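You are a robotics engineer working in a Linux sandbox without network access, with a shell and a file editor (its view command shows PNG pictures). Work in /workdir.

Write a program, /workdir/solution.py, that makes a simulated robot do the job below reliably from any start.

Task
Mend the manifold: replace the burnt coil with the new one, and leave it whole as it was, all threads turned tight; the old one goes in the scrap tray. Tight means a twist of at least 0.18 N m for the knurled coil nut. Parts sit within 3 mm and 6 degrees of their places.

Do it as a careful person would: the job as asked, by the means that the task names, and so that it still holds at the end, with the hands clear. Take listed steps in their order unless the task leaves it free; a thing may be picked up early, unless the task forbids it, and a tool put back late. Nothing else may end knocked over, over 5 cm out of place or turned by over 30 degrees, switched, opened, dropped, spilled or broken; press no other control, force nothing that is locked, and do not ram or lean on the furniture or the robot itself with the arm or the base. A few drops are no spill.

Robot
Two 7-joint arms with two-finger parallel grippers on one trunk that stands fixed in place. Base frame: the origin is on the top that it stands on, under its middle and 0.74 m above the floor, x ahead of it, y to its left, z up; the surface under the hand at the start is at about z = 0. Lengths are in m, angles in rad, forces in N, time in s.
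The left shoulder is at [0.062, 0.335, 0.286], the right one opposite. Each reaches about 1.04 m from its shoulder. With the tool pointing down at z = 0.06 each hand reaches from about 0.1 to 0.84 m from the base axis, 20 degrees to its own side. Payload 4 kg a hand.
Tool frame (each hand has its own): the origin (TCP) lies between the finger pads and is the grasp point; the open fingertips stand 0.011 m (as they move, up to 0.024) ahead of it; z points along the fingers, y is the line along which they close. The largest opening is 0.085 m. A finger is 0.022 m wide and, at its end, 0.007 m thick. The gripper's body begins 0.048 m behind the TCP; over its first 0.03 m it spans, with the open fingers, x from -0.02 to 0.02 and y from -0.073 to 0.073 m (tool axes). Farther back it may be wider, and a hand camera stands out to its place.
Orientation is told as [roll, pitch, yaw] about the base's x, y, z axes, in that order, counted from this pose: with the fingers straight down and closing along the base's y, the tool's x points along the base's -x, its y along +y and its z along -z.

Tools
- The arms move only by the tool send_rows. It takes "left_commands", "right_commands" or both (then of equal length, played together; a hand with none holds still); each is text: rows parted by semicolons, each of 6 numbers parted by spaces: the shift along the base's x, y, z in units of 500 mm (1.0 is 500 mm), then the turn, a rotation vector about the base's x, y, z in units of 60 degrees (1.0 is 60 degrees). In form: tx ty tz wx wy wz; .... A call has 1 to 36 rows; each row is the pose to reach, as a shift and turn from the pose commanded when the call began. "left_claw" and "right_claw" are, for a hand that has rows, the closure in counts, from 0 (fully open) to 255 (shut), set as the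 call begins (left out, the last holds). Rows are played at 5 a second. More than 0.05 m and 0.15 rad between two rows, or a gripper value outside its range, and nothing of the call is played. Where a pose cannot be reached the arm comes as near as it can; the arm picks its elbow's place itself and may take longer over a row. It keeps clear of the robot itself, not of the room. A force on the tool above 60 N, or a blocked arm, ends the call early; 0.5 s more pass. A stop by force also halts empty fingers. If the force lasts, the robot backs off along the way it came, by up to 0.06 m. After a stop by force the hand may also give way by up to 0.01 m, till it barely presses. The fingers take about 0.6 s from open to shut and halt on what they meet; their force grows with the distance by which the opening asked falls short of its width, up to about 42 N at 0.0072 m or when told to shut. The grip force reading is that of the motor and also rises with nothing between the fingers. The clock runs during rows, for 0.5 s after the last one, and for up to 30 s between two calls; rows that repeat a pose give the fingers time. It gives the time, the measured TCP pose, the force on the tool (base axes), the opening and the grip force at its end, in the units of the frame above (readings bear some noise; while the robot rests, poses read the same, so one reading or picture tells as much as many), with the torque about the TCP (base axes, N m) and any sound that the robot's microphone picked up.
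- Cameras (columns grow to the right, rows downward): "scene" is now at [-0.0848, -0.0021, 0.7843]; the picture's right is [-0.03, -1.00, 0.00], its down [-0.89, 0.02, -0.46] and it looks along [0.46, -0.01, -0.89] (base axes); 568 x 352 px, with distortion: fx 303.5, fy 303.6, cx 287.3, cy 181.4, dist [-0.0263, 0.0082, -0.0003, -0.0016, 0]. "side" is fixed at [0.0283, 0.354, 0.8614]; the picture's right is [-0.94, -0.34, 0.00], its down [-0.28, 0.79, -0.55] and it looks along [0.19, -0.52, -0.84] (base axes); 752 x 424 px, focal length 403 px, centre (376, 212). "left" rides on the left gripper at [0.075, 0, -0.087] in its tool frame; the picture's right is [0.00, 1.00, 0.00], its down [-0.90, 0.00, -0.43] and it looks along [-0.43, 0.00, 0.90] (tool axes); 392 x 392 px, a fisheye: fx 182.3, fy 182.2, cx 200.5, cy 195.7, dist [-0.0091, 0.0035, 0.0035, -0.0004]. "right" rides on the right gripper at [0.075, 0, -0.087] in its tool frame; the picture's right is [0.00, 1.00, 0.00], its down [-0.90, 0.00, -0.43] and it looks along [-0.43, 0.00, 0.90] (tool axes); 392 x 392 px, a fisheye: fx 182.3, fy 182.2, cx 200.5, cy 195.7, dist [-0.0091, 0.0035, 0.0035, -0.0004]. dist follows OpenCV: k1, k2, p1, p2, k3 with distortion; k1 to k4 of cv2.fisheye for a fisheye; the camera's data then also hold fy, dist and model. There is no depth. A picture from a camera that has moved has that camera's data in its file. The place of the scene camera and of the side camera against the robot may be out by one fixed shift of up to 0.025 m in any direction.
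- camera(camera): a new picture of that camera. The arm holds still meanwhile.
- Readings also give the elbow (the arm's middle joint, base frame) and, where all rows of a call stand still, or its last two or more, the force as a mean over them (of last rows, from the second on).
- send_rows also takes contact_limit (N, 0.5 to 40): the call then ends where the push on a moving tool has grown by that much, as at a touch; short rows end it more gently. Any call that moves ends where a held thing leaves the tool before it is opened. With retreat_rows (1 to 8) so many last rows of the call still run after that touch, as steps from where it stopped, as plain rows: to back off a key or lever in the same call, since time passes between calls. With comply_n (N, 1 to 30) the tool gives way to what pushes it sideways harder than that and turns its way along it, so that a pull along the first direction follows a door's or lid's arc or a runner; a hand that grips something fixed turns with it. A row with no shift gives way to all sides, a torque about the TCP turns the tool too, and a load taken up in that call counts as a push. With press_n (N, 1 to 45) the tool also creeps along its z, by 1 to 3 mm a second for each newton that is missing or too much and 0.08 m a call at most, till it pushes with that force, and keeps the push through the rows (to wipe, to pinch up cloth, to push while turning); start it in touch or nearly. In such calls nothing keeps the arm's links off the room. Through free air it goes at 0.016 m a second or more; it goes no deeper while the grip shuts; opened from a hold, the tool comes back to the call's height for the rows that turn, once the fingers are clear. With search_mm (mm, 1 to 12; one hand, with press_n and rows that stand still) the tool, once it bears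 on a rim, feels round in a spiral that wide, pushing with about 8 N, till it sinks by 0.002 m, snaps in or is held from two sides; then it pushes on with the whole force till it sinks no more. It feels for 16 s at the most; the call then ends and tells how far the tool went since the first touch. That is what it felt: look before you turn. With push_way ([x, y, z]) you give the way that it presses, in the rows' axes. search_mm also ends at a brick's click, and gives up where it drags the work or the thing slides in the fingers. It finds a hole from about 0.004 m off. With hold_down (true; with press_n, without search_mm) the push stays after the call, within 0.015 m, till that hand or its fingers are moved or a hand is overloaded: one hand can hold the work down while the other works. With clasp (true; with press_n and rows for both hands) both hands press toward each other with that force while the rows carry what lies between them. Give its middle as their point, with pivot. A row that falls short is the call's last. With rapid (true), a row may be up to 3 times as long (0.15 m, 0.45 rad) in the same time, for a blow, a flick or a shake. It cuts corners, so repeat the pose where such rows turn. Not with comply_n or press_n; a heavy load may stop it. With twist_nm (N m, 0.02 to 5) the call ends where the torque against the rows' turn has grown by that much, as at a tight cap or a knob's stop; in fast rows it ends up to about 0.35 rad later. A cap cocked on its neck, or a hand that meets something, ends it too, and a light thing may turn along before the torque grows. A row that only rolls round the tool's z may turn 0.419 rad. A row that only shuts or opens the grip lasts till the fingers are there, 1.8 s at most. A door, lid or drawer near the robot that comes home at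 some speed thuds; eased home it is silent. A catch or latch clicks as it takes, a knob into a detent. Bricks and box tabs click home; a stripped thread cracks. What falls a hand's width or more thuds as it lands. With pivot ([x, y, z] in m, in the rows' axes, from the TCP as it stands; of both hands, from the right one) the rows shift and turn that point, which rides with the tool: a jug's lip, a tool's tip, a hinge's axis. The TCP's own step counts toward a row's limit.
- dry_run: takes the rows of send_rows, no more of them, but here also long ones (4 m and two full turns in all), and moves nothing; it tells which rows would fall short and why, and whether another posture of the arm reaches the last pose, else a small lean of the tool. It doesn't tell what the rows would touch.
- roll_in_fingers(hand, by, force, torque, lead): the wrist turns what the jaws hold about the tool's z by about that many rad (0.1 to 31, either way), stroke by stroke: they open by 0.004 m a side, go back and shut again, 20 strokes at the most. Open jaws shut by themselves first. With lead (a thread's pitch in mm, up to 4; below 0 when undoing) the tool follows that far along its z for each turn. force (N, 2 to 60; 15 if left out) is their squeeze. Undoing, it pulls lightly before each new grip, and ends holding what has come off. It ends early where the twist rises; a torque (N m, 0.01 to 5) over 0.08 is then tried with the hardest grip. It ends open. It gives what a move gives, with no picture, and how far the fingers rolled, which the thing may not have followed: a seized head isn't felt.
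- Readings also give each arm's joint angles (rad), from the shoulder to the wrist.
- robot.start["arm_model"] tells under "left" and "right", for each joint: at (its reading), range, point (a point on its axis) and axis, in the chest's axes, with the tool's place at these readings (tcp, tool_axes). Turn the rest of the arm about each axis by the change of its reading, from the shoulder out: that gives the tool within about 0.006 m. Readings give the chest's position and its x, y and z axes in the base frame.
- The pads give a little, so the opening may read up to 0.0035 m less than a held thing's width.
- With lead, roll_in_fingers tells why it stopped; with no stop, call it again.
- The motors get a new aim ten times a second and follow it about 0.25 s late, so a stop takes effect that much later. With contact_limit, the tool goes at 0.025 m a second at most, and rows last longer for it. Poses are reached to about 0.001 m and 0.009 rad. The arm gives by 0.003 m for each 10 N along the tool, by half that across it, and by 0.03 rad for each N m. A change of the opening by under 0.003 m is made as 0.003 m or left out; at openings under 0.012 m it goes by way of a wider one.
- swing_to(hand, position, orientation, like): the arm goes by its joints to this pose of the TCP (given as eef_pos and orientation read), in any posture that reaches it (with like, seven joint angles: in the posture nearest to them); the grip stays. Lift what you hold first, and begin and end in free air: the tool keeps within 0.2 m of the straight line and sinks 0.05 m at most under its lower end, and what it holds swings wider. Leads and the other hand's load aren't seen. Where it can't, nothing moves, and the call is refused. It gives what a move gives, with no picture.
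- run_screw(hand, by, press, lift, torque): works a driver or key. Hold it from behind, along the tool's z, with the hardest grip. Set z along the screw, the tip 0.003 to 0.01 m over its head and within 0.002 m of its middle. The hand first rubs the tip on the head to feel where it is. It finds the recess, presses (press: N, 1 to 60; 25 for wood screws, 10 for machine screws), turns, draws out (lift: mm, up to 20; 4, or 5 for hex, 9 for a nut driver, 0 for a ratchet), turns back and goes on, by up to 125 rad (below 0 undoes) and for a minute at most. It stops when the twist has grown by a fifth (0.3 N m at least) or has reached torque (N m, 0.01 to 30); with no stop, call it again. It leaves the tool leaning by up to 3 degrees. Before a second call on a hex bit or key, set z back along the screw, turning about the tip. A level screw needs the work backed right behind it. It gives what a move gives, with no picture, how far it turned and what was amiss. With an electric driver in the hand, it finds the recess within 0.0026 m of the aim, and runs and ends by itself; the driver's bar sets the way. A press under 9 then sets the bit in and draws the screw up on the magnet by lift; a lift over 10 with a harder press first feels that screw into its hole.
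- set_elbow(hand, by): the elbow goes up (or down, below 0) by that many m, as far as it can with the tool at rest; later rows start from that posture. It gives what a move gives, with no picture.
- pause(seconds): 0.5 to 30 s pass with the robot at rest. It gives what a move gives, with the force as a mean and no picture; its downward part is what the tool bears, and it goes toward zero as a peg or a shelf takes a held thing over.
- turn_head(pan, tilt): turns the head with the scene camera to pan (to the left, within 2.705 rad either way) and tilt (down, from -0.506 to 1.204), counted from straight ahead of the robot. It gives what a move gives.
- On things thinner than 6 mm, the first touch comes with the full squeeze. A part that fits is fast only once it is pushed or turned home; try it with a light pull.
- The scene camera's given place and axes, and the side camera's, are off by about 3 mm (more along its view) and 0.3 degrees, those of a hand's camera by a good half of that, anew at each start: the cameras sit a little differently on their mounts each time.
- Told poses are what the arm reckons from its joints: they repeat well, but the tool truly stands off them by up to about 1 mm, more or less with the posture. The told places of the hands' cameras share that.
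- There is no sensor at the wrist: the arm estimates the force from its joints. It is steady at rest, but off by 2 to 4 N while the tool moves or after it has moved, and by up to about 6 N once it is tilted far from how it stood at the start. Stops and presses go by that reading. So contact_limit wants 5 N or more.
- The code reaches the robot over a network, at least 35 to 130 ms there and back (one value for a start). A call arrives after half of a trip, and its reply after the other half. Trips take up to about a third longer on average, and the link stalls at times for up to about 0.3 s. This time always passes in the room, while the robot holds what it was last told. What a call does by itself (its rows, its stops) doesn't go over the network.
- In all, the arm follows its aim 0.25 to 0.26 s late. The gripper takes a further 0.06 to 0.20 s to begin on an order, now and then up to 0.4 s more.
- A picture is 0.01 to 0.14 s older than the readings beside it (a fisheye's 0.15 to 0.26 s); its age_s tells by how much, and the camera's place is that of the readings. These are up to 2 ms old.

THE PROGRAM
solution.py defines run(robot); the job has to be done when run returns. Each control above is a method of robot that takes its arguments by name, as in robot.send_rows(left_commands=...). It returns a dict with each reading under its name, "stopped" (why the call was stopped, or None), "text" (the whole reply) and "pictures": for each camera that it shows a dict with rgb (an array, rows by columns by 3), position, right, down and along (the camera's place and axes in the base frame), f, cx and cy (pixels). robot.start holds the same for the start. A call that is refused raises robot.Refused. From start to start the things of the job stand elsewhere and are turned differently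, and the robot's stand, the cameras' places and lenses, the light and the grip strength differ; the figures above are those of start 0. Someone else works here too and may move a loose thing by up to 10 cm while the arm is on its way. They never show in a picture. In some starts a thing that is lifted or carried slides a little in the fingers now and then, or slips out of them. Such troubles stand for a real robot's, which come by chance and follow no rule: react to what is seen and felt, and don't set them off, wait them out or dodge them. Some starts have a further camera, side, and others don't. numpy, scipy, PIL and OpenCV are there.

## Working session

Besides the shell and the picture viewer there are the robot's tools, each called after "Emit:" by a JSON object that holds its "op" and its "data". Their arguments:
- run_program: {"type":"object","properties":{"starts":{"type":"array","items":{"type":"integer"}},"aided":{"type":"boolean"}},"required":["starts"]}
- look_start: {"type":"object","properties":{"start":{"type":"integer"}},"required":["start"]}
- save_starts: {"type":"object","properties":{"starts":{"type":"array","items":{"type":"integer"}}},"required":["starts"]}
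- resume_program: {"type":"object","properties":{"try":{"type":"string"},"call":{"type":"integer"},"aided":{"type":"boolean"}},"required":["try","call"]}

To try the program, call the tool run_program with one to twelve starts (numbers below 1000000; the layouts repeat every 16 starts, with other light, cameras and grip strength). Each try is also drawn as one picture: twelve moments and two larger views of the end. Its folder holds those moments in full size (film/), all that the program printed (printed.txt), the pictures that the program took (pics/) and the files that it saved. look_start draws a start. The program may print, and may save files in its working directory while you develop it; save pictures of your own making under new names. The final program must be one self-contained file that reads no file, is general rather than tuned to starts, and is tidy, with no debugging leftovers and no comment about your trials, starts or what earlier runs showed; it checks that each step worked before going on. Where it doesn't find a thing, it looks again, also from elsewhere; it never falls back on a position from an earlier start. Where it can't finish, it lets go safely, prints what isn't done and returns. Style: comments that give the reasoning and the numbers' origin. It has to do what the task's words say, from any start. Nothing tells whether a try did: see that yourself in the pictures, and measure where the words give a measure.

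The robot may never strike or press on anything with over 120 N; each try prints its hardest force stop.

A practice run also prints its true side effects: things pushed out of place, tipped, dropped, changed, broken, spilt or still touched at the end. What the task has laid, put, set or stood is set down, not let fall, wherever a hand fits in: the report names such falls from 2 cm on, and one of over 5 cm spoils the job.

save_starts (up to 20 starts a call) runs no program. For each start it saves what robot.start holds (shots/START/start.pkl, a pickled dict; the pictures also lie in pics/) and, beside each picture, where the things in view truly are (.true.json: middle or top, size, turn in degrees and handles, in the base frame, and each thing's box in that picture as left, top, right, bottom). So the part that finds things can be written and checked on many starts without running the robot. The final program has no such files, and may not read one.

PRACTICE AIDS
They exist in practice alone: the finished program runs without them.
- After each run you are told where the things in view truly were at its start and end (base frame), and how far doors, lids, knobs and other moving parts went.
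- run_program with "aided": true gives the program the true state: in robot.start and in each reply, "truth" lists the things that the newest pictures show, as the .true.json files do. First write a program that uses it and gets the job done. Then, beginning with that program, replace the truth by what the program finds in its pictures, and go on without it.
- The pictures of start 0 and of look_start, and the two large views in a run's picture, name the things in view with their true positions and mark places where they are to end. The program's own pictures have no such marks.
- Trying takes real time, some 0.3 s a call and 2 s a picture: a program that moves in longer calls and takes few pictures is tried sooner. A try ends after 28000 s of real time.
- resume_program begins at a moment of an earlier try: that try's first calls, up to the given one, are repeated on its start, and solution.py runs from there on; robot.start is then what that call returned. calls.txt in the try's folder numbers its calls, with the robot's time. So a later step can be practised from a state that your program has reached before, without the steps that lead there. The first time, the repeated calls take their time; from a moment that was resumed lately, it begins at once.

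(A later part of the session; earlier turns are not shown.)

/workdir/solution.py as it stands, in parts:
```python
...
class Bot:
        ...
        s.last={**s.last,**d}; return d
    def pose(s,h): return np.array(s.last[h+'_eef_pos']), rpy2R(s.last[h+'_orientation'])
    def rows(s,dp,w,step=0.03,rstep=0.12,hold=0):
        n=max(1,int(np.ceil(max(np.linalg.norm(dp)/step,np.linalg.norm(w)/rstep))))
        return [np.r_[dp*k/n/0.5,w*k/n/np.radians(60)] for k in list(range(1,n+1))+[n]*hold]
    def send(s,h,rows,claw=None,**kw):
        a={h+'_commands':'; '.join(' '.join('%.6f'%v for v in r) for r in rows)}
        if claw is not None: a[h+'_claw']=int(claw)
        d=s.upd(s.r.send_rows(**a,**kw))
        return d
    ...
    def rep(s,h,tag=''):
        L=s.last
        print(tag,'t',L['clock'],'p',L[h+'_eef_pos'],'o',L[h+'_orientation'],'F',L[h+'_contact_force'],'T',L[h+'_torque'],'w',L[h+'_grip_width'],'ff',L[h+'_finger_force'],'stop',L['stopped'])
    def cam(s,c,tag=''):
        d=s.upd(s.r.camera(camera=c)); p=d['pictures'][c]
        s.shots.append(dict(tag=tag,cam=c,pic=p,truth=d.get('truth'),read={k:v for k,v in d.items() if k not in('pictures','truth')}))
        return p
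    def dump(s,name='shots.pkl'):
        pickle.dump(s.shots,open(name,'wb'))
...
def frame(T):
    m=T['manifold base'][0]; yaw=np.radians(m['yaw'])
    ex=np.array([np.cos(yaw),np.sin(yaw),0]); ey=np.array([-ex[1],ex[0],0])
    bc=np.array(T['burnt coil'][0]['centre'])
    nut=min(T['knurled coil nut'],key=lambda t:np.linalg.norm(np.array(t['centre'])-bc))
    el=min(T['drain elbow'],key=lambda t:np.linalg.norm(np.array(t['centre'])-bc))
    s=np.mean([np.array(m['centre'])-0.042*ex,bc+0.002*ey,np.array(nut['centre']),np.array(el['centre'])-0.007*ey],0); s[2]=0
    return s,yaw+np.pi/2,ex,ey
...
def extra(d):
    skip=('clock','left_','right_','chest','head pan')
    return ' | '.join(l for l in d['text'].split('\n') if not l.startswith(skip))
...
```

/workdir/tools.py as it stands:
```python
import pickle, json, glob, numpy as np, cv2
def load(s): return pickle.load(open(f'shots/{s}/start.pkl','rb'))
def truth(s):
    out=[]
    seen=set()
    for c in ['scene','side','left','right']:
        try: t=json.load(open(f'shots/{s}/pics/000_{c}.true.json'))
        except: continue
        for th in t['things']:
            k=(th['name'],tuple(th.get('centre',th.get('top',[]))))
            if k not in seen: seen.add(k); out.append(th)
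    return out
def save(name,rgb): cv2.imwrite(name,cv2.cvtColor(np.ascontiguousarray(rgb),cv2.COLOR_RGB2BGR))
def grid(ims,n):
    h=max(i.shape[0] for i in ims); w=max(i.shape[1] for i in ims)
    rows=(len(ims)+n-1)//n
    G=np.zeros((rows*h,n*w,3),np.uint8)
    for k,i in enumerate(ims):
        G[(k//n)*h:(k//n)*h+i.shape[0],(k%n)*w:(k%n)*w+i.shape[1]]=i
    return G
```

View /workdir/runs/005_start0/film.png

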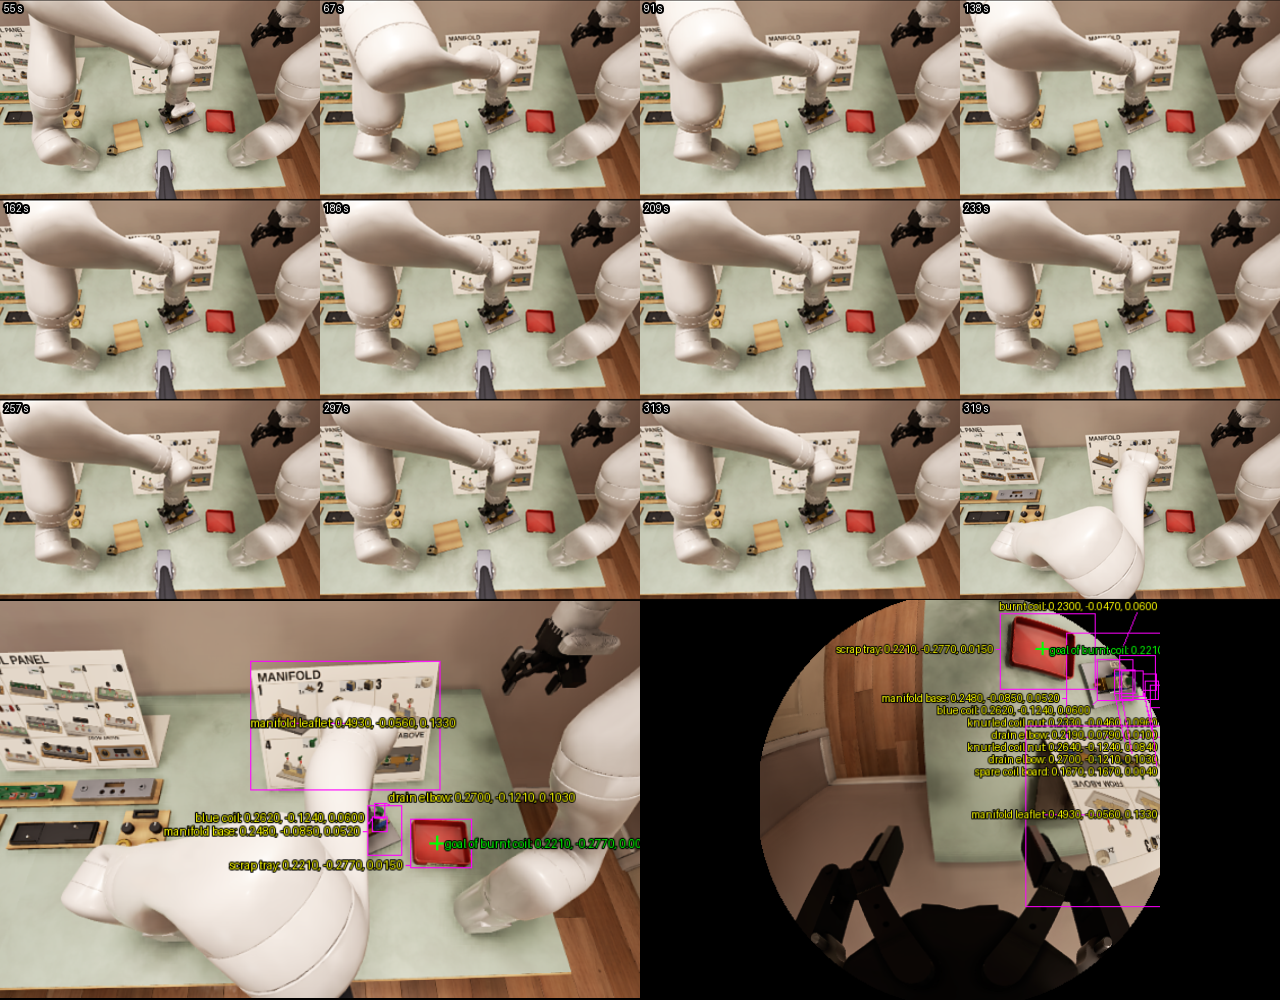

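```bash
cd /workdir; cat > dev/lib1.py <<'EOF'
import numpy as np, cv2, pickle
from scipy.spatial.transform import Rotation as Rot
R0=np.diag([-1.,1.,-1.]); Z=np.array([0,0,1.])
def rpy2R(o): return Rot.from_euler('xyz',o).as_matrix()@R0
def R2rpy(R): return Rot.from_matrix(R@R0).as_euler('xyz')
def Rz(a): return Rot.from_rotvec([0,0,a]).as_matrix()
def down(yaw,pitch=0,roll=0): return Rz(yaw)@Rot.from_euler('xy',[roll,pitch]).as_matrix()@R0
def wrap(a): return (a+np.pi)%(2*np.pi)-np.pi
def claw_for(w): return int(round(np.clip((0.085-w)/0.085*255,0,255)))
def extra(d):
    skip=('clock','left_','right_','chest','head pan','left joints','right joints')
    return ' | '.join(l for l in d['text'].split('\n') if not l.startswith(skip))
def tr(d,*names): return [(t['name'][:6],t['centre'],t['yaw'],t['tilt']) for t in d.get('truth',[]) if any(t['name'].startswith(n) for n in names)]
BASE={'left':np.array([0.06,0.33]),'right':np.array([0.06,-0.33])}
class Bot:
    def __init__(s,robot):
        s.r=robot; s.last=robot.start; s.shots=[]; s.cmd={}; s.log=[]
        if 'left_eef_pos' not in s.last: s.upd(robot.pause(seconds=0.5))
    def upd(s,d):
        s.last={**s.last,**d}; s.log.append({k:v for k,v in d.items() if k!='pictures'}); return d
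    def pose(s,h): return np.array(s.last[h+'_eef_pos']), rpy2R(s.last[h+'_orientation'])
    def aim(s,h): return s.cmd.get(h) or s.pose(h)
    def send(s,h,rows,claw=None,**kw):
        a={h+'_commands':'; '.join(' '.join('%.6f'%v for v in np.r_[r[:3]/0.5,r[3:]/np.radians(60)]) for r in rows)}
        if claw is not None: a[h+'_claw']=int(claw)
        p,R=s.aim(h)
        d=s.upd(s.r.send_rows(**a,**kw))
        if d['stopped'] or 'out of reach' in d['text'] or any(k in kw for k in('press_n','comply_n')): s.cmd[h]=None
        else: s.cmd[h]=(p+rows[-1][:3],Rot.from_rotvec(rows[-1][3:]).as_matrix()@R)
        return d
    def shift(s,h,dp=(0,0,0),w=(0,0,0),claw=None,step=0.03,rstep=0.14,hold=0,**kw):
        dp=np.array(dp,float); w=np.array(w,float)
        n=max(1,int(np.ceil(max(np.linalg.norm(dp)/step,np.linalg.norm(w)/rstep))))
        if n+hold>36:
            d=s.shift(h,dp/2,w/2,claw,step,rstep,0,**kw)
            if d['stopped']: return d
            return s.shift(h,dp/2,w/2,None,step,rstep,hold,**kw)
        return s.send(h,[np.r_[dp,w]*k/n for k in list(range(1,n+1))+[n]*hold],claw,**kw)
    def move(s,h,p=None,R=None,**kw):
        p0,Ra=s.aim(h)
        dp=np.zeros(3) if p is None else np.array(p)-p0
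        w=np.zeros(3) if R is None else Rot.from_matrix(R@Ra.T).as_rotvec()
        return s.shift(h,dp,w,**kw)
    def fine(s,h,p,R,**kw):
        s.move(h,p,R,**kw)
        p1,R1=s.pose(h)
        s.shift(h,p-p1,Rot.from_matrix(R@R1.T).as_rotvec()); s.cmd[h]=None
    def grip(s,h,w): return s.shift(h,claw=claw_for(w),hold=2)
    def rep(s,h,tag=''):
        L=s.last
        print(tag,'t',L['clock'],'p',L[h+'_eef_pos'],'o',L[h+'_orientation'],'F',L[h+'_contact_force'],'T',L[h+'_torque'],'w',L[h+'_grip_width'],'ff',L[h+'_finger_force'],'q',L[h+'_joint angles'],extra(L))
    def cam(s,c,tag=''):
        d=s.upd(s.r.camera(camera=c)); p=d['pictures'][c]
        s.shots.append(dict(tag=tag,cam=c,pic=p,truth=d.get('truth'),read={k:v for k,v in s.last.items() if k not in('pictures','truth')}))
        return p
    def dump(s,name='shots.pkl'):
        pickle.dump(s.shots,open(name,'wb')); pickle.dump(s.log,open('log.pkl','wb'))
def look_pose(target,yaw,elev,dist):
    R=down(yaw,pitch=-(np.radians(90-25.6)-elev))
    along=R@np.array([-0.4312,0,0.9022])
    c=np.array(target)-along*dist
    return c-R@np.array([0.075,0,-0.087]),R
EOF
cat > dev/p5.py <<'EOF'
def run(robot):
    b=Bot(robot); h='left'
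    s=np.array([0.2320,-0.046,0]); yaw=0.4014
    ex=np.array([np.sin(yaw),-np.cos(yaw),0]); ey=np.array([np.cos(yaw),np.sin(yaw),0])
    z=0.1025
    for k in range(16):
        b.grip(h,0.024 if k else 0); 
        d=b.shift(h,[0,0,0.000625],w=[0,0,np.pi],rstep=0.3); b.rep(h,'turned')
        z+=0.000625
        if k>=10:
            d=b.shift(h,[0,0,0.003],step=0.001,hold=2); b.rep(h,'pulled')
            b.cam(h,'roll'); print(tr(b.last,'knurl'))
            if b.last[h+'_contact_force'][2]>-4: break
            d=b.shift(h,[0,0,-0.003])
        b.grip(h,0.036)
        d=b.shift(h,[0,0,0],w=[0,0,-np.pi],rstep=0.4)
        b.move(h,s+Z*z,down(yaw)); b.rep(h,'back')
    b.shift(h,w=[0,0,-np.pi],rstep=0.4); b.rep(h,'back')
    d=b.shift(h,[0,0,0.03],step=0.002,contact_limit=8); b.rep(h,'lift');  b.cam(h,'lift'); print(tr(b.last,'knurl','manifold b'))
    park=np.array([0.27,0.07,0])
    b.move(h,park+Z*0.15); b.move(h,park+Z*0.04); b.rep(h,'low')
    d=b.move(h,park+Z*0.015,step=0.003,contact_limit=6); b.rep(h,'touch'); b.cam(h,'park')
    b.grip(h,0.045); b.cam(h,'park'); b.shift(h,[0,0,0.05]); b.cam(h,'park'); b.shift(h,[0,0,0.08])
    b.move(h,s+Z*0.15,down(yaw),claw=claw_for(0.055)); b.cam(h,'coil')
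    b.fine(h,s+Z*0.083,down(yaw),step=0.01); b.cam(h,'coil'); b.rep(h,'at')
    b.grip(h,0); b.rep(h,'grip'); b.cam(h,'coil')
    d=b.shift(h,[0,0,0.07],step=0.003,contact_limit=10); b.rep(h,'lift');  b.cam(h,'coil'); print(tr(b.last,'burnt','manifold b'))
    b.dump()
EOF
cat dev/lib1.py dev/p5.py > solution.py
```

```text
(no output)
```

Emit:
{"op": "resume_program", "data": {"try": "runs/003_start0", "call": 58, "aided": true}}

```text
start 0: the program ran to its end; ended at 213 s after 91 calls; force stops 0; side effects: vb burnt is still touched; picture: runs/006_start0/film.png
truly, at the start (base frame, m): manifold base middle [0.248, -0.085, 0.052], turned -67.0 degrees; new coil middle [0.092, 0.227, 0.022], turned 87.0 degrees; blue coil middle [0.262, -0.124, 0.06], turned -67.0 degrees; knurled coil nut middle [0.232, -0.046, 0.084], turned -67.0 degrees; drain elbow middle [0.238, -0.043, 0.103], turned -67.0 degrees; knurled coil nut middle [0.264, -0.124, 0.084], turned -67.0 degrees; drain elbow middle [0.27, -0.121, 0.103], turned -67.0 degrees; burnt coil middle [0.23, -0.047, 0.06], turned -67.0 degrees; scrap top [0.221, -0.277, 0.004], turned -95.0 degrees; manifold leaflet middle [0.493, -0.056, 0.133], turned -88.0 degrees; scrap tray middle [0.221, -0.277, 0.015], turned -95.0 degrees
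truly, at the end (base frame, m): manifold base middle [0.248, -0.085, 0.052], turned -67.0 degrees; new coil middle [0.092, 0.227, 0.022], turned 87.0 degrees; blue coil middle [0.262, -0.124, 0.06], turned -67.0 degrees; knurled coil nut middle [0.27, 0.07, 0.007], turned -82.0 degrees; drain elbow middle [0.219, 0.079, 0.01], turned -67.0 degrees; knurled coil nut middle [0.264, -0.124, 0.084], turned -67.0 degrees; drain elbow middle [0.27, -0.121, 0.103], turned -67.0 degrees; burnt coil middle [0.23, -0.047, 0.13], turned -67.0 degrees; scrap top [0.221, -0.277, 0.004], turned -95.0 degrees; manifold leaflet middle [0.493, -0.056, 0.133], turned -88.0 degrees; spare coil board middle [0.167, 0.167, 0.004], turned -76.0 degrees; scrap tray middle [0.221, -0.277, 0.015], turned -95.0 degrees
 [0.2321, -0.0456, 0.1097] o [0.002, 0.011, -2.733] F [4.3, 1.7, -6.1] T [-0.34, 0.14, 0.18] w 0.0251 ff 17.6 q [1.566, 0.553, 0.599, 1.925, -0.415, 0.785, -1.147] 
[('knurle', [0.232, -0.046, 0.091], -80.0, 0), ('knurle', [0.264, -0.124, 0.084], -67.0, 0)]
back t 179.9 p [0.2318, -0.0468, 0.1098] o [0.0, 0.007, 0.401] F [-0.8, 2.9, 0.9] T [-0.55, -0.19, 0.16] w 0.0363 ff 0.1 q [0.407, 0.911, -1.246, 1.878, 0.97, 1.124, 0.707] 
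turned t 184.3 p [0.2317, -0.046, 0.1103] o [0.0, 0.005, -2.744] F [0.5, 1.5, 0.2] T [-0.19, -0.23, 0.09] w 0.0251 ff 19.4 q [1.583, 0.56, 0.63, 1.923, -0.445, 0.799, -1.108] 
pulled t 185.8 p [0.2317, -0.0465, 0.1132] o [0.002, 0.005, -2.742] F [-0.1, 1.6, 1.1] T [-0.22, -0.2, 0.09] w 0.0251 ff 19.8 q [1.587, 0.555, 0.634, 1.92, -0.44, 0.806, -1.114] 
[('knurle', [0.231, -0.047, 0.095], 98.0, 0), ('knurle', [0.264, -0.124, 0.084], -67.0, 0)]
back t 188.8 p [0.232, -0.047, 0.113] o [-0.002, 0.009, 0.394] F [0.7, 3.0, -0.2] T [-0.6, -0.08, 0.22] w 0.0251 ff 19.2 q [0.403, 0.906, -1.25, 1.874, 0.963, 1.129, 0.719] 
lift t 192.4 p [0.2319, -0.0465, 0.1431] o [-0.002, 0.009, 0.398] F [0.3, 0.2, -0.2] T [-0.11, -0.12, 0.15] w 0.0251 ff 19.5 q [0.38, 0.86, -1.295, 1.84, 0.899, 1.182, 0.761] 
[('manifo', [0.248, -0.085, 0.052], -67.0, 0), ('knurle', [0.232, -0.046, 0.125], -82.0, 1), ('knurle', [0.264, -0.124, 0.084], -67.0, 0)]
low t 195.5 p [0.2693, 0.0699, 0.0392] o [-0.002, 0.008, 0.397] F [-0.9, 1.9, 1.3] T [-0.36, -0.26, 0.12] w 0.0251 ff 19.2 q [0.138, 0.96, -1.164, 2.196, 1.215, 0.922, 0.663] 
touch t 197.7 p [0.2697, 0.0695, 0.0247] o [-0.002, 0.009, 0.398] F [1.7, 1.9, 0.2] T [-0.47, 0.12, 0.11] w 0.0251 ff 18.8 q [0.159, 0.984, -1.124, 2.201, 1.262, 0.899, 0.63] stopped in row 8 (left hand): the force on the tool changed by as much as was asked; the commanded pose now lies on the row's line, as far along as the tool got
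at t 206.2 p [0.2327, -0.0458, 0.0839] o [0.001, 0.0, 0.401] F [-2.8, 0.9, 0.8] T [-0.22, -0.49, 0.19] w 0.0554 ff 0.1 q [0.438, 0.934, -1.18, 1.902, 1.012, 1.068, 0.679] taken
grip t 207.8 p [0.2326, -0.0463, 0.0836] o [0.002, 0.0, 0.409] F [0.0, 0.9, 1.5] T [-0.32, -0.12, 0.16] w 0.0333 ff 41.2 q [0.44, 0.934, -1.176, 1.902, 1.012, 1.066, 0.674] 
lift t 213.3 p [0.2325, -0.0461, 0.1538] o [0.002, -0.002, 0.409] F [-0.8, -0.5, 0.2] T [0.0, -0.29, 0.13] w 0.0333 ff 41.0 q [0.384, 0.836, -1.297, 1.822, 0.871, 1.204, 0.771] 
[('manifo', [0.248, -0.085, 0.052], -67.0, 0), ('burnt ', [0.23, -0.047, 0.13], -67.0, 0)]
```

```bash
cd /workdir; cut -c1-250 runs/006_start0/printed.txt | head -36; tail -3 runs/006_start0/calls.txt; python3 - <<'EOF'
from tools import *; from cam import *
S=pickle.load(open('runs/006_start0/shots.pkl','rb'))
ims=[gam(cv2.resize(s['pic']['rgb'][::-1,::-1][80:240,110:270],None,fx=2.5,fy=2.5,interpolation=cv2.INTER_CUBIC),0.7) for s in S if s['tag']!='roll']
save('v/show.png',grid(ims,4))
EOF
```

```text
turned t 59.4 p [0.2314, -0.0463, 0.1032] o [0.0, -0.002, -2.735] F [-3.2, 1.7, 0.8] T [-0.25, -0.1, 0.24] w 0.0261 ff 41.5 q [1.555, 0.567, 0.595, 1.929, -0.447, 0.778, -1.114] 
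back t 64.6 p [0.2312, -0.0467, 0.1035] o [0.0, 0.002, 0.396] F [0.1, -0.3, 1.3] T [-0.06, -0.04, 0.19] w 0.0356 ff 0.0 q [0.412, 0.932, -1.251, 1.887, 1.0, 1.131, 0.684] 
turned t 69.5 p [0.232, -0.046, 0.1036] o [0.004, 0.01, -2.737] F [2.5, 3.6, 1.9] T [-0.23, -0.13, 0.32] w 0.0261 ff 19.7 q [1.555, 0.562, 0.583, 1.934, -0.422, 0.764, -1.14] 
back t 74.6 p [0.232, -0.0461, 0.1037] o [0.0, 0.004, 0.396] F [-0.3, 3.0, 1.3] T [-0.55, -0.38, 0.22] w 0.036 ff 0.1 q [0.415, 0.915, -1.227, 1.887, 0.979, 1.108, 0.705] 
turned t 79.5 p [0.2319, -0.0461, 0.1042] o [0.003, 0.002, -2.742] F [0.5, 3.4, -0.2] T [-0.44, -0.11, 0.31] w 0.0261 ff 19.6 q [1.606, 0.581, 0.67, 1.934, -0.496, 0.794, -1.059] 
back t 84.5 p [0.232, -0.0466, 0.1044] o [0.0, 0.005, 0.398] F [0.0, 1.5, -0.2] T [-0.29, 0.06, 0.17] w 0.036 ff 0.1 q [0.44, 0.859, -1.15, 1.885, 0.916, 1.049, 0.757] 
turned t 89.6 p [0.2319, -0.0459, 0.1047] o [0.0, 0.004, -2.74] F [0.4, 1.4, 1.4] T [-0.26, -0.05, 0.02] w 0.0261 ff 19.3 q [1.569, 0.567, 0.613, 1.929, -0.449, 0.785, -1.107] 
back t 94.8 p [0.2317, -0.0461, 0.1045] o [0.005, 0.007, 0.398] F [1.0, -0.4, 0.6] T [0.1, -0.01, 0.22] w 0.036 ff 0.0 q [0.407, 0.935, -1.255, 1.878, 0.991, 1.138, 0.695] 
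turned t 99.3 p [0.2319, -0.0459, 0.1052] o [0.002, 0.007, -2.742] F [0.8, 3.6, 1.8] T [-0.1, -0.14, 0.1] w 0.0261 ff 19.2 q [1.527, 0.553, 0.546, 1.929, -0.394, 0.766, -1.161] 
back t 104.3 p [0.2316, -0.047, 0.1058] o [0.002, 0.005, 0.401] F [0.3, -0.7, 0.5] T [-0.05, -0.11, 0.21] w 0.036 ff 0.1 q [0.403, 0.949, -1.279, 1.88, 1.011, 1.159, 0.674] 
turned t 109.3 p [0.2322, -0.046, 0.1061] o [0.002, 0.005, -2.737] F [-0.1, 4.9, 0.0] T [-0.21, -0.26, 0.04] w 0.0261 ff 19.7 q [1.546, 0.557, 0.578, 1.927, -0.417, 0.777, -1.141] 
back t 114.6 p [0.2321, -0.0464, 0.1061] o [-0.001, 0.006, 0.4] F [-0.4, 0.4, 1.1] T [-0.14, -0.28, 0.2] w 0.036 ff 0.2 q [0.419, 0.894, -1.21, 1.885, 0.958, 1.093, 0.719] 
turned t 119.2 p [0.2315, -0.046, 0.1066] o [0.0, 0.005, -2.742] F [0.0, 1.1, 0.2] T [-0.17, -0.26, 0.04] w 0.0261 ff 20.0 q [1.525, 0.55, 0.541, 1.925, -0.389, 0.771, -1.164] 
back t 124.2 p [0.2318, -0.0469, 0.1061] o [0.0, 0.005, 0.401] F [0.5, 1.8, 1.1] T [-0.35, -0.12, 0.22] w 0.036 ff 0.0 q [0.407, 0.93, -1.258, 1.881, 0.993, 1.136, 0.688] 
turned t 128.8 p [0.2317, -0.0462, 0.1069] o [-0.002, 0.007, -2.735] F [1.5, 3.6, 1.2] T [-0.25, 0.06, 0.13] w 0.0261 ff 19.8 q [1.585, 0.569, 0.634, 1.925, -0.452, 0.796, -1.11] 
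back t 134.2 p [0.2317, -0.0468, 0.1074] o [-0.002, 0.008, 0.401] F [1.2, 0.9, -0.5] T [-0.36, 0.06, 0.18] w 0.036 ff 0.1 q [0.401, 0.93, -1.262, 1.881, 0.991, 1.134, 0.691] 
turned t 138.9 p [0.2321, -0.0457, 0.1079] o [0.004, 0.007, -2.733] F [3.7, 4.9, 1.0] T [-0.21, -0.01, 0.1] w 0.0261 ff 19.1 q [1.587, 0.565, 0.635, 1.929, -0.454, 0.791, -1.11] 
back t 143.9 p [0.2315, -0.0467, 0.1076] o [-0.002, 0.005, 0.401] F [-0.2, 1.1, -0.2] T [-0.34, -0.2, 0.28] w 0.036 ff 0.3 q [0.405, 0.927, -1.26, 1.881, 0.991, 1.136, 0.688] 
turned t 148.7 p [0.2324, -0.0457, 0.1081] o [0.002, 0.01, -2.735] F [-1.0, 5.4, 0.1] T [-0.22, -0.52, 0.29] w 0.0257 ff 19.4 q [1.567, 0.557, 0.602, 1.927, -0.424, 0.784, -1.138] 
back t 154.6 p [0.2313, -0.0464, 0.109] o [-0.002, 0.007, 0.4] F [0.9, 1.2, -0.1] T [-0.29, 0.02, 0.16] w 0.036 ff 0.0 q [0.407, 0.911, -1.244, 1.881, 0.972, 1.121, 0.705] 
turned t 159.2 p [0.2321, -0.0459, 0.1093] o [0.002, 0.01, -2.735] F [1.4, 4.0, -0.2] T [-0.07, -0.35, 0.06] w 0.0257 ff 19.7 q [1.611, 0.569, 0.667, 1.927, -0.468, 0.803, -1.096] 
pulled t 160.8 p [0.2321, -0.0459, 0.1093] o [0.002, 0.012, -2.733] F [2.2, 2.3, -7.0] T [-0.19, -0.42, 0.11] w 0.0257 ff 19.6 q [1.613, 0.569, 0.668, 1.927, -0.466, 0.801, -1.1] 
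[('knurle', [0.232, -0.046, 0.09], 105.0, 0), ('knurle', [0.264, -0.124, 0.084], -67.0, 0)]
back t 167.3 p [0.2315, -0.0465, 0.1094] o [-0.004, 0.009, 0.4] F [1.2, 3.3, 0.5] T [-0.5, -0.03, 0.11] w 0.036 ff 0.1 q [0.412, 0.894, -1.222, 1.881, 0.953, 1.101, 0.723] 
turned t 172.2 p [0.2322, -0.0456, 0.1096] o [0.004, 0.011, -2.733] F [3.4, 3.5, 1.1] T [-0.27, 0.15, 0.15] w 0.0251 ff 18.6 q [1.564, 0.552, 0.597, 1.927, -0.417, 0.784, -1.145] 
pulled t 173.8 p [0.2321, -0.0456, 0.1097] o [0.002, 0.011, -2.733] F [4.3, 1.7, -6.1] T [-0.34, 0.14, 0.18] w 0.0251 ff 17.6 q [1.566, 0.553, 0.599, 1.925, -0.415, 0.785, -1.147] 
[('knurle', [0.232, -0.046, 0.091], -80.0, 0), ('knurle', [0.264, -0.124, 0.084], -67.0, 0)]
back t 179.9 p [0.2318, -0.0468, 0.1098] o [0.0, 0.007, 0.401] F [-0.8, 2.9, 0.9] T [-0.55, -0.19, 0.16] w 0.0363 ff 0.1 q [0.407, 0.911, -1.246, 1.878, 0.97, 1.124, 0.707] 
turned t 184.3 p [0.2317, -0.046, 0.1103] o [0.0, 0.005, -2.744] F [0.5, 1.5, 0.2] T [-0.19, -0.23, 0.09] w 0.0251 ff 19.4 q [1.583, 0.56, 0.63, 1.923, -0.445, 0.799, -1.108] 
pulled t 185.8 p [0.2317, -0.0465, 0.1132] o [0.002, 0.005, -2.742] F [-0.1, 1.6, 1.1] T [-0.22, -0.2, 0.09] w 0.0251 ff 19.8 q [1.587, 0.555, 0.634, 1.92, -0.44, 0.806, -1.114] 
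[('knurle', [0.231, -0.047, 0.095], 98.0, 0), ('knurle', [0.264, -0.124, 0.084], -67.0, 0)]
back t 188.8 p [0.232, -0.047, 0.113] o [-0.002, 0.009, 0.394] F [0.7, 3.0, -0.2] T [-0.6, -0.08, 0.22] w 0.0251 ff 19.2 q [0.403, 0.906, -1.25, 1.874, 0.963, 1.129, 0.719] 
lift t 192.4 p [0.2319, -0.0465, 0.1431] o [-0.002, 0.009, 0.398] F [0.3, 0.2, -0.2] T [-0.11, -0.12, 0.15] w 0.0251 ff 19.5 q [0.38, 0.86, -1.295, 1.84, 0.899, 1.182, 0.761] 
[('manifo', [0.248, -0.085, 0.052], -67.0, 0), ('knurle', [0.232, -0.046, 0.125], -82.0, 1), ('knurle', [0.264, -0.124, 0.084], -67.0, 0)]
low t 195.5 p [0.2693, 0.0699, 0.0392] o [-0.002, 0.008, 0.397] F [-0.9, 1.9, 1.3] T [-0.36, -0.26, 0.12] w 0.0251 ff 19.2 q [0.138, 0.96, -1.164, 2.196, 1.215, 0.922, 0.663] 
touch t 197.7 p [0.2697, 0.0695, 0.0247] o [-0.002, 0.009, 0.398] F [1.7, 1.9, 0.2] T [-0.47, 0.12, 0.11] w 0.0251 ff 18.8 q [0.159, 0.984, -1.124, 2.201, 1.262, 0.899, 0.63] stopped in row 8 (left hand): the force on the tool changed by as much as w
147 207.9 s camera
148 213.3 s send_rows
149 213.4 s camera
```

View /workdir/v/show.png

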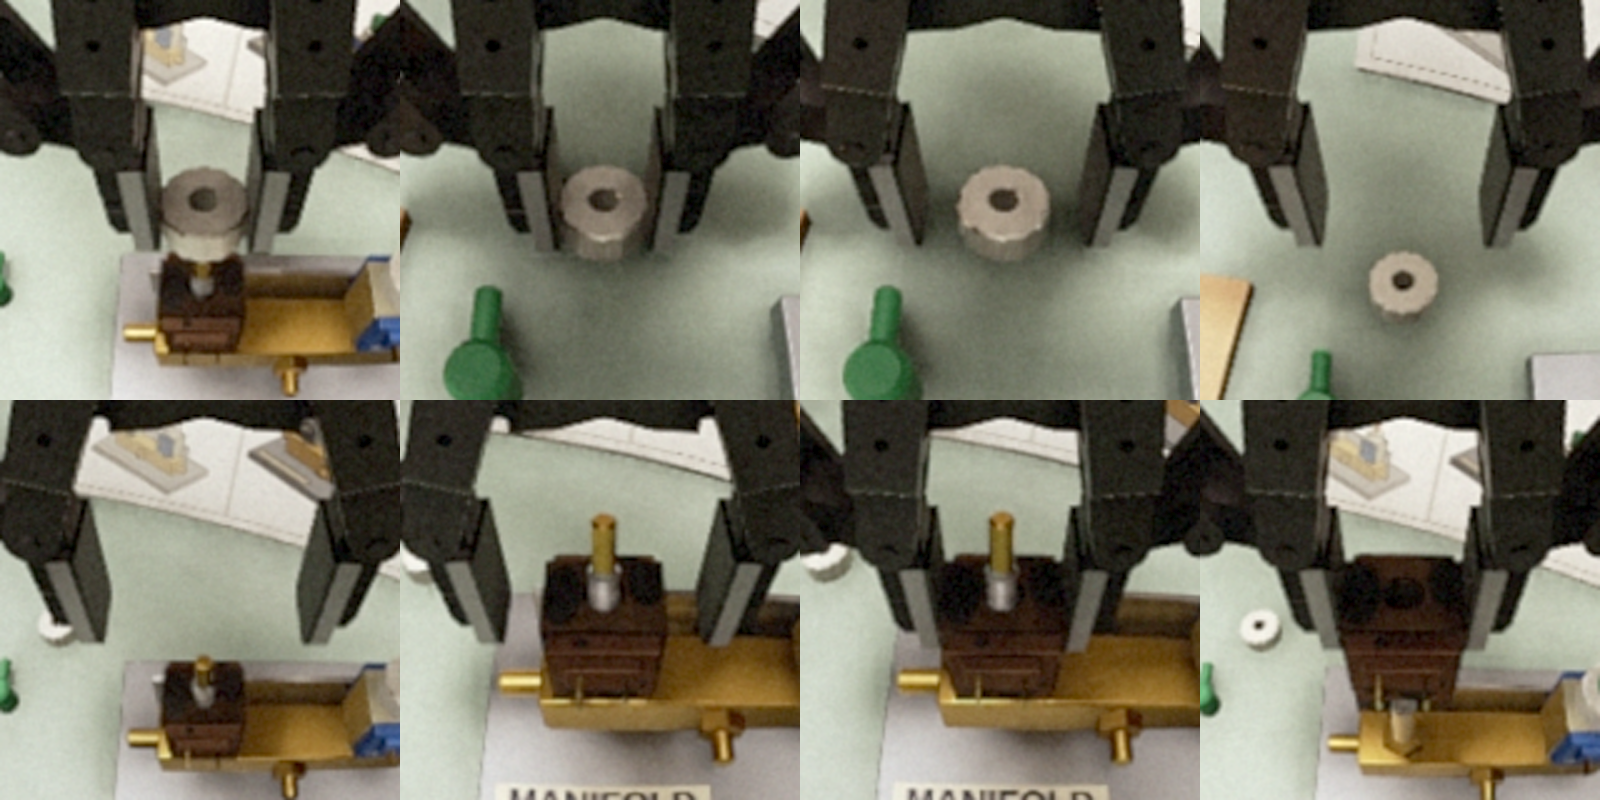

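```bash
cd /workdir; cat > dev/p6.py <<'EOF'
def run(robot):
    b=Bot(robot); h='left'
    s=np.array([0.2325,-0.0461,0]); yaw=0.409
    ex=np.array([np.sin(yaw),-np.cos(yaw),0]); ey=np.array([np.cos(yaw),np.sin(yaw),0])
    for off,dyaw in [((0,0),0),((0.0007,0),0),((0.0014,0),0),((0.002,0),0),((0,-0.001),0),((0,-0.002),0),((0,0.001),0),((0,0.002),0),((0,0),0.05),((0,0),0.1),((0.003,0),0)]:
        p=s+off[0]*ex+off[1]*ey
        b.fine(h,p+Z*0.152,down(yaw+dyaw)); 
        d=b.shift(h,[0,0,-0.073],step=0.003,contact_limit=8); b.rep(h,'ins %s %s'%(off,dyaw)); b.cam(h,'ins'); print(tr(b.last,'burnt','manifold b'))
        b.move(h,p+Z*0.154,step=0.005)
    b.dump()
EOF
cat dev/lib1.py dev/p6.py > solution.py
```

```text
(no output)
```

Emit:
{"op": "resume_program", "data": {"try": "runs/006_start0", "call": 148, "aided": true}}

```text
start 0: the program ran to its end; ended at 324 s after 55 calls; force stops 0; side effects: vb burnt is still touched; picture: runs/007_start0/film.png
truly, at the start (base frame, m): manifold base middle [0.248, -0.085, 0.052], turned -67.0 degrees; new coil middle [0.092, 0.227, 0.022], turned 87.0 degrees; blue coil middle [0.262, -0.124, 0.06], turned -67.0 degrees; knurled coil nut middle [0.232, -0.046, 0.084], turned -67.0 degrees; drain elbow middle [0.238, -0.043, 0.103], turned -67.0 degrees; knurled coil nut middle [0.264, -0.124, 0.084], turned -67.0 degrees; drain elbow middle [0.27, -0.121, 0.103], turned -67.0 degrees; burnt coil middle [0.23, -0.047, 0.06], turned -67.0 degrees; scrap top [0.221, -0.277, 0.004], turned -95.0 degrees; manifold leaflet middle [0.493, -0.056, 0.133], turned -88.0 degrees; scrap tray middle [0.221, -0.277, 0.015], turned -95.0 degrees
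truly, at the end (base frame, m): manifold base middle [0.248, -0.085, 0.052], turned -67.0 degrees; new coil middle [0.092, 0.227, 0.022], turned 87.0 degrees; blue coil middle [0.262, -0.125, 0.06], turned -67.0 degrees; knurled coil nut middle [0.27, 0.07, 0.007], turned -82.0 degrees; drain elbow middle [0.219, 0.079, 0.01], turned -67.0 degrees; knurled coil nut middle [0.264, -0.124, 0.084], turned -67.0 degrees; drain elbow middle [0.27, -0.121, 0.103], turned -67.0 degrees; burnt coil middle [0.231, -0.051, 0.13], turned -67.0 degrees; scrap top [0.221, -0.277, 0.004], turned -95.0 degrees; manifold leaflet middle [0.493, -0.056, 0.133], turned -88.0 degrees; scrap tray middle [0.221, -0.277, 0.015], turned -95.0 degrees; spare coil board middle [0.167, 0.167, 0.004], turned -76.0 degrees
 0.899, -1.131, 1.908, 0.981, 1.026, 0.689] stopped in row 25 (left hand): the force on the tool changed by as much as was asked; the commanded pose now lies on the row's line, as far along as the tool got
[('manifo', [0.248, -0.085, 0.052], -67.0, 0), ('burnt ', [0.229, -0.047, 0.06], -67.0, 0)]
ins (0, 0.001) 0 t 283.2 p [0.2332, -0.0455, 0.084] o [0.003, 0.004, 0.403] F [0.1, 3.9, 1.0] T [-0.44, -0.02, 0.26] w 0.0333 ff 40.9 q [0.452, 0.899, -1.127, 1.902, 0.969, 1.023, 0.716] stopped in row 25 (left hand): the force on the tool changed by as much as was asked; the commanded pose now lies on the row's line, as far along as the tool got
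[('manifo', [0.248, -0.085, 0.052], -67.0, 0), ('burnt ', [0.23, -0.047, 0.06], -67.0, 0)]
ins (0, 0.002) 0 t 293.5 p [0.2333, -0.0453, 0.0939] o [0.002, 0.003, 0.405] F [-1.8, 1.3, -0.2] T [-0.27, -0.33, 0.2] w 0.0327 ff 41.1 q [0.445, 0.878, -1.138, 1.895, 0.942, 1.035, 0.735] stopped in row 22 (left hand): the force on the tool changed by as much as was asked; the commanded pose now lies on the row's line, as far along as the tool got
[('manifo', [0.248, -0.085, 0.052], -67.0, 0), ('burnt ', [0.23, -0.047, 0.07], -67.0, 0)]
ins (0, 0) 0.05 t 303.9 p [0.2322, -0.0459, 0.0839] o [0.004, 0.003, 0.461] F [-1.4, 2.4, 1.9] T [-0.36, -0.24, 0.14] w 0.0327 ff 41.1 q [0.464, 0.878, -1.098, 1.904, 0.946, 0.998, 0.677] stopped in row 25 (left hand): the force on the tool changed by as much as was asked; the commanded pose now lies on the row's line, as far along as the tool got
[('manifo', [0.248, -0.085, 0.052], -67.0, 0), ('burnt ', [0.229, -0.047, 0.06], -64.0, 0)]
ins (0, 0) 0.1 t 314.2 p [0.2326, -0.0463, 0.094] o [0.004, 0.004, 0.511] F [0.6, 1.1, 0.7] T [-0.11, 0.02, 0.31] w 0.0327 ff 41.5 q [0.464, 0.852, -1.094, 1.892, 0.908, 1.005, 0.656] stopped in row 23 (left hand): the force on the tool changed by as much as was asked; the commanded pose now lies on the row's line, as far along as the tool got
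[('manifo', [0.248, -0.085, 0.052], -67.0, 0), ('burnt ', [0.23, -0.048, 0.07], -61.0, 0)]
ins (0.003, 0) 0 t 321.7 p [0.2335, -0.0485, 0.1279] o [0.012, 0.0, 0.405] F [-0.8, 1.5, 1.0] T [-0.04, -0.21, 0.22] w 0.0327 ff 40.4 q [0.436, 0.824, -1.171, 1.838, 0.852, 1.108, 0.803] stopped in row 10 (left hand): the force on the tool changed by as much as was asked; the commanded pose now lies on the row's line, as far along as the tool got
[('manifo', [0.248, -0.085, 0.052], -67.0, 0), ('burnt ', [0.23, -0.049, 0.104], -67.0, 1)]
```

```bash
cd /workdir; cut -c1-200 runs/007_start0/printed.txt
```

```text
ins (0, 0) 0 t 220.6 p [0.2325, -0.046, 0.0838] o [-0.003, 0.002, 0.407] F [-0.4, 1.3, 2.9] T [-0.09, -0.19, 0.21] w 0.0333 ff 41.0 q [0.436, 0.927, -1.173, 1.908, 1.012, 1.054, 0.674] stopped in row 
[('manifo', [0.248, -0.085, 0.052], -67.0, 0), ('burnt ', [0.23, -0.047, 0.06], -67.0, 0)]
ins (0.0007, 0) 0 t 231.6 p [0.2325, -0.0466, 0.0838] o [0.0, -0.009, 0.407] F [-0.7, 1.2, 0.4] T [-0.1, -0.34, 0.07] w 0.0333 ff 41.6 q [0.45, 0.92, -1.159, 1.904, 1.005, 1.054, 0.674] stopped in row
[('manifo', [0.248, -0.085, 0.052], -67.0, 0), ('burnt ', [0.23, -0.048, 0.06], -67.0, 0)]
ins (0.0014, 0) 0 t 242.6 p [0.2327, -0.0464, 0.0837] o [0.002, 0.0, 0.407] F [0.5, 4.2, 0.2] T [-0.39, -0.03, 0.12] w 0.0333 ff 41.2 q [0.447, 0.916, -1.154, 1.901, 0.995, 1.047, 0.688] stopped in ro
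[('manifo', [0.248, -0.085, 0.052], -67.0, 0), ('burnt ', [0.23, -0.048, 0.06], -67.0, 0)]
ins (0.002, 0) 0 t 251.4 p [0.2332, -0.047, 0.1151] o [0.0, 0.002, 0.414] F [-0.2, 0.5, 0.3] T [-0.19, 0.05, 0.12] w 0.0333 ff 41.0 q [0.421, 0.869, -1.204, 1.869, 0.925, 1.101, 0.735] stopped in row 
[('manifo', [0.248, -0.085, 0.052], -67.0, 0), ('burnt ', [0.23, -0.048, 0.091], -67.0, 0)]
ins (0, -0.001) 0 t 261.0 p [0.232, -0.0459, 0.0837] o [0.0, 0.0, 0.405] F [1.2, -0.3, -0.2] T [-0.09, -0.03, 0.17] w 0.0333 ff 41.3 q [0.45, 0.908, -1.143, 1.904, 0.986, 1.035, 0.695] stopped in row 
[('manifo', [0.248, -0.085, 0.052], -67.0, 0), ('burnt ', [0.229, -0.047, 0.06], -67.0, 0)]
ins (0, -0.002) 0 t 271.9 p [0.2316, -0.0461, 0.0838] o [0.0, -0.003, 0.412] F [-0.3, 2.3, 0.8] T [-0.31, -0.08, 0.2] w 0.0333 ff 40.9 q [0.457, 0.899, -1.131, 1.908, 0.981, 1.026, 0.689] stopped in r
[('manifo', [0.248, -0.085, 0.052], -67.0, 0), ('burnt ', [0.229, -0.047, 0.06], -67.0, 0)]
ins (0, 0.001) 0 t 283.2 p [0.2332, -0.0455, 0.084] o [0.003, 0.004, 0.403] F [0.1, 3.9, 1.0] T [-0.44, -0.02, 0.26] w 0.0333 ff 40.9 q [0.452, 0.899, -1.127, 1.902, 0.969, 1.023, 0.716] stopped in ro
[('manifo', [0.248, -0.085, 0.052], -67.0, 0), ('burnt ', [0.23, -0.047, 0.06], -67.0, 0)]
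ins (0, 0.002) 0 t 293.5 p [0.2333, -0.0453, 0.0939] o [0.002, 0.003, 0.405] F [-1.8, 1.3, -0.2] T [-0.27, -0.33, 0.2] w 0.0327 ff 41.1 q [0.445, 0.878, -1.138, 1.895, 0.942, 1.035, 0.735] stopped in 
[('manifo', [0.248, -0.085, 0.052], -67.0, 0), ('burnt ', [0.23, -0.047, 0.07], -67.0, 0)]
ins (0, 0) 0.05 t 303.9 p [0.2322, -0.0459, 0.0839] o [0.004, 0.003, 0.461] F [-1.4, 2.4, 1.9] T [-0.36, -0.24, 0.14] w 0.0327 ff 41.1 q [0.464, 0.878, -1.098, 1.904, 0.946, 0.998, 0.677] stopped in r
[('manifo', [0.248, -0.085, 0.052], -67.0, 0), ('burnt ', [0.229, -0.047, 0.06], -64.0, 0)]
ins (0, 0) 0.1 t 314.2 p [0.2326, -0.0463, 0.094] o [0.004, 0.004, 0.511] F [0.6, 1.1, 0.7] T [-0.11, 0.02, 0.31] w 0.0327 ff 41.5 q [0.464, 0.852, -1.094, 1.892, 0.908, 1.005, 0.656] stopped in row 2
[('manifo', [0.248, -0.085, 0.052], -67.0, 0), ('burnt ', [0.23, -0.048, 0.07], -61.0, 0)]
ins (0.003, 0) 0 t 321.7 p [0.2335, -0.0485, 0.1279] o [0.012, 0.0, 0.405] F [-0.8, 1.5, 1.0] T [-0.04, -0.21, 0.22] w 0.0327 ff 40.4 q [0.436, 0.824, -1.171, 1.838, 0.852, 1.108, 0.803] stopped in ro
[('manifo', [0.248, -0.085, 0.052], -67.0, 0), ('burnt ', [0.23, -0.049, 0.104], -67.0, 1)]
```

```bash
cd /workdir; cat > dev/p7.py <<'EOF'
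def run(robot):
    b=Bot(robot); h='left'
    s=np.array([0.2323,-0.0461,0]); yaw=0.4014
    ex=np.array([np.sin(yaw),-np.cos(yaw),0]); ey=np.array([np.cos(yaw),np.sin(yaw),0])
    # views of the bare stem come later; put the coil back first
    d=b.shift(h,[0,0,-0.073],step=0.003,contact_limit=8); b.rep(h,'ins')
    b.grip(h,0.05); b.shift(h,[0,0,0.07])
    park=np.array([0.2697,0.0695,0])
    b.move(h,park+Z*0.15,down(yaw)); b.fine(h,park+Z*0.026,down(yaw)); b.grip(h,0); b.rep(h,'grip'); b.cam(h,'nut')
    b.shift(h,[0,0,0.115]); b.fine(h,s+Z*0.135,down(yaw+np.pi/2+1.5)); b.cam(h,'nut'); b.rep(h,'over')
    d=b.shift(h,[0,0,-0.035],step=0.002,contact_limit=6); b.rep(h,'ins'); b.cam(h,'nut'); print(tr(b.last,'knurl'))
    z=b.pose(h)[0][2]
    for k in range(3):
        d=b.shift(h,[0,0,-0.000625],w=[0,0,-np.pi],rstep=0.2,press_n=4); b.rep(h,'turned'); b.cam(h,'nut'); print(tr(b.last,'knurl'))
        z=b.pose(h)[0][2]
        b.grip(h,0.036)
        b.shift(h,w=[0,0,np.pi],rstep=0.4)
        b.move(h,s+Z*z,down(yaw+np.pi/2+1.5)); b.grip(h,0.024); b.rep(h,'back')
    d=b.shift(h,[0,0,0.003],step=0.001,hold=2); b.rep(h,'pulled')
    d=b.shift(h,[0,0,-0.003]); b.rep(h,'relaxed')
    b.dump()
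EOF
cat dev/lib1.py dev/p7.py > solution.py
```

```text
(no output)
```

Emit:
{"op": "resume_program", "data": {"try": "runs/006_start0", "call": 148, "aided": true}}

```text
start 0: the program ran to its end; ended at 278 s after 34 calls; force stops 0; side effects: vb nut1 is still touched; picture: runs/008_start0/film.png
truly, at the start (base frame, m): manifold base middle [0.248, -0.085, 0.052], turned -67.0 degrees; new coil middle [0.092, 0.227, 0.022], turned 87.0 degrees; blue coil middle [0.262, -0.124, 0.06], turned -67.0 degrees; knurled coil nut middle [0.232, -0.046, 0.084], turned -67.0 degrees; drain elbow middle [0.238, -0.043, 0.103], turned -67.0 degrees; knurled coil nut middle [0.264, -0.124, 0.084], turned -67.0 degrees; drain elbow middle [0.27, -0.121, 0.103], turned -67.0 degrees; burnt coil middle [0.23, -0.047, 0.06], turned -67.0 degrees; scrap top [0.221, -0.277, 0.004], turned -95.0 degrees; manifold leaflet middle [0.493, -0.056, 0.133], turned -88.0 degrees; scrap tray middle [0.221, -0.277, 0.015], turned -95.0 degrees
truly, at the end (base frame, m): manifold base middle [0.248, -0.085, 0.052], turned -67.0 degrees; new coil middle [0.092, 0.227, 0.022], turned 87.0 degrees; blue coil middle [0.262, -0.124, 0.06], turned -67.0 degrees; knurled coil nut middle [0.232, -0.046, 0.089], turned -86.0 degrees; drain elbow middle [0.219, 0.079, 0.01], turned -67.0 degrees; knurled coil nut middle [0.264, -0.124, 0.084], turned -67.0 degrees; drain elbow middle [0.27, -0.121, 0.103], turned -67.0 degrees; burnt coil middle [0.23, -0.047, 0.06], turned -67.0 degrees; scrap top [0.221, -0.277, 0.004], turned -95.0 degrees; spare coil board middle [0.167, 0.167, 0.004], turned -76.0 degrees; scrap tray middle [0.221, -0.277, 0.015],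 turned -95.0 degrees; manifold leaflet middle [0.493, -0.056, 0.133], turned -88.0 degrees
tool got
grip t 227.7 p [0.2704, 0.0696, 0.0264] o [-0.004, -0.002, 0.407] F [-1.1, -0.1, -0.3] T [-0.16, -0.24, -0.02] w 0.0251 ff 41.4 q [0.173, 0.958, -1.101, 2.204, 1.255, 0.876, 0.621] 
over t 234.9 p [0.2322, -0.0464, 0.1352] o [0.0, 0.0, -2.817] F [1.8, 1.8, 0.4] T [-0.37, 0.09, 0.24] w 0.0251 ff 42.2 q [0.803, 0.515, -0.476, 1.862, 0.309, 0.838, -1.761] taken
ins t 238.3 p [0.232, -0.0461, 0.1108] o [0.0, -0.007, -2.815] F [1.1, -1.3, -3.5] T [0.05, 0.01, 0.15] w 0.0251 ff 41.6 q [0.817, 0.555, -0.454, 1.892, 0.33, 0.768, -1.775] stopped in row 14 (left hand): the force on the tool changed by as much as was asked; the commanded pose now lies on the row's line, as far along as the tool got
[('knurle', [0.232, -0.046, 0.092], 93.0, 0), ('knurle', [0.264, -0.124, 0.084], -67.0, 0)]
turned t 243.6 p [0.232, -0.046, 0.1106] o [0.002, 0.0, 0.326] F [-2.2, 0.4, 3.3] T [-0.21, -0.34, 0.24] w 0.0251 ff 41.4 q [0.433, 0.86, -1.176, 1.878, 0.918, 1.077, 0.824] 
[('knurle', [0.232, -0.046, 0.09], -87.0, 0), ('knurle', [0.264, -0.124, 0.084], -67.0, 0)]
back t 250.2 p [0.232, -0.0458, 0.109] o [0.002, -0.004, -2.81] F [1.0, -0.7, 1.2] T [-0.07, 0.07, 0.03] w 0.0251 ff 2.9 q [1.854, 0.744, 1.121, 1.936, -0.812, 1.004, -0.681] 
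turned t 255.4 p [0.2316, -0.0461, 0.1082] o [0.002, -0.002, 0.33] F [-2.2, 1.6, 3.7] T [-0.13, -0.2, 0.23] w 0.0251 ff 40.6 q [1.246, 0.51, 0.148, 1.911, -0.105, 0.73, 1.772] 
[('knurle', [0.232, -0.046, 0.09], 94.0, 0), ('knurle', [0.264, -0.124, 0.084], -67.0, 0)]
back t 262.4 p [0.2331, -0.0456, 0.1068] o [-0.002, 0.002, -2.803] F [-0.7, 3.1, 0.8] T [-0.13, -0.05, 0.08] w 0.0251 ff 3.9 q [1.89, 0.806, 1.211, 1.936, -0.88, 1.065, -0.625] 
turned t 267.6 p [0.2303, -0.0463, 0.1053] o [-0.006, 0.007, 0.331] F [-5.9, 2.7, 2.9] T [-0.49, -0.16, 0.15] w 0.0251 ff 40.4 q [1.306, 0.515, 0.234, 1.923, -0.185, 0.719, 1.848] 
[('knurle', [0.232, -0.046, 0.089], -85.0, 0), ('knurle', [0.264, -0.124, 0.084], -67.0, 0)]
back t 275.0 p [0.2349, -0.0448, 0.104] o [0.0, -0.005, -2.808] F [-0.1, 3.9, 0.1] T [-0.31, 0.09, 0.23] w 0.0251 ff 2.6 q [1.873, 0.801, 1.192, 1.939, -0.881, 1.054, -0.613] 
pulled t 277.1 p [0.2345, -0.0449, 0.1054] o [0.0, -0.007, -2.81] F [-2.4, 4.3, 0.9] T [-0.27, -0.13, 0.22] w 0.0251 ff 40.2 q [1.873, 0.798, 1.192, 1.937, -0.878, 1.056, -0.613] 
relaxed t 277.8 p [0.2345, -0.0449, 0.1053] o [-0.002, -0.007, -2.81] F [-3.1, 6.1, 3.7] T [-0.25, -0.14, 0.23] w 0.0251 ff 40.5 q [1.871, 0.798, 1.19, 1.936, -0.876, 1.058, -0.614]
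```

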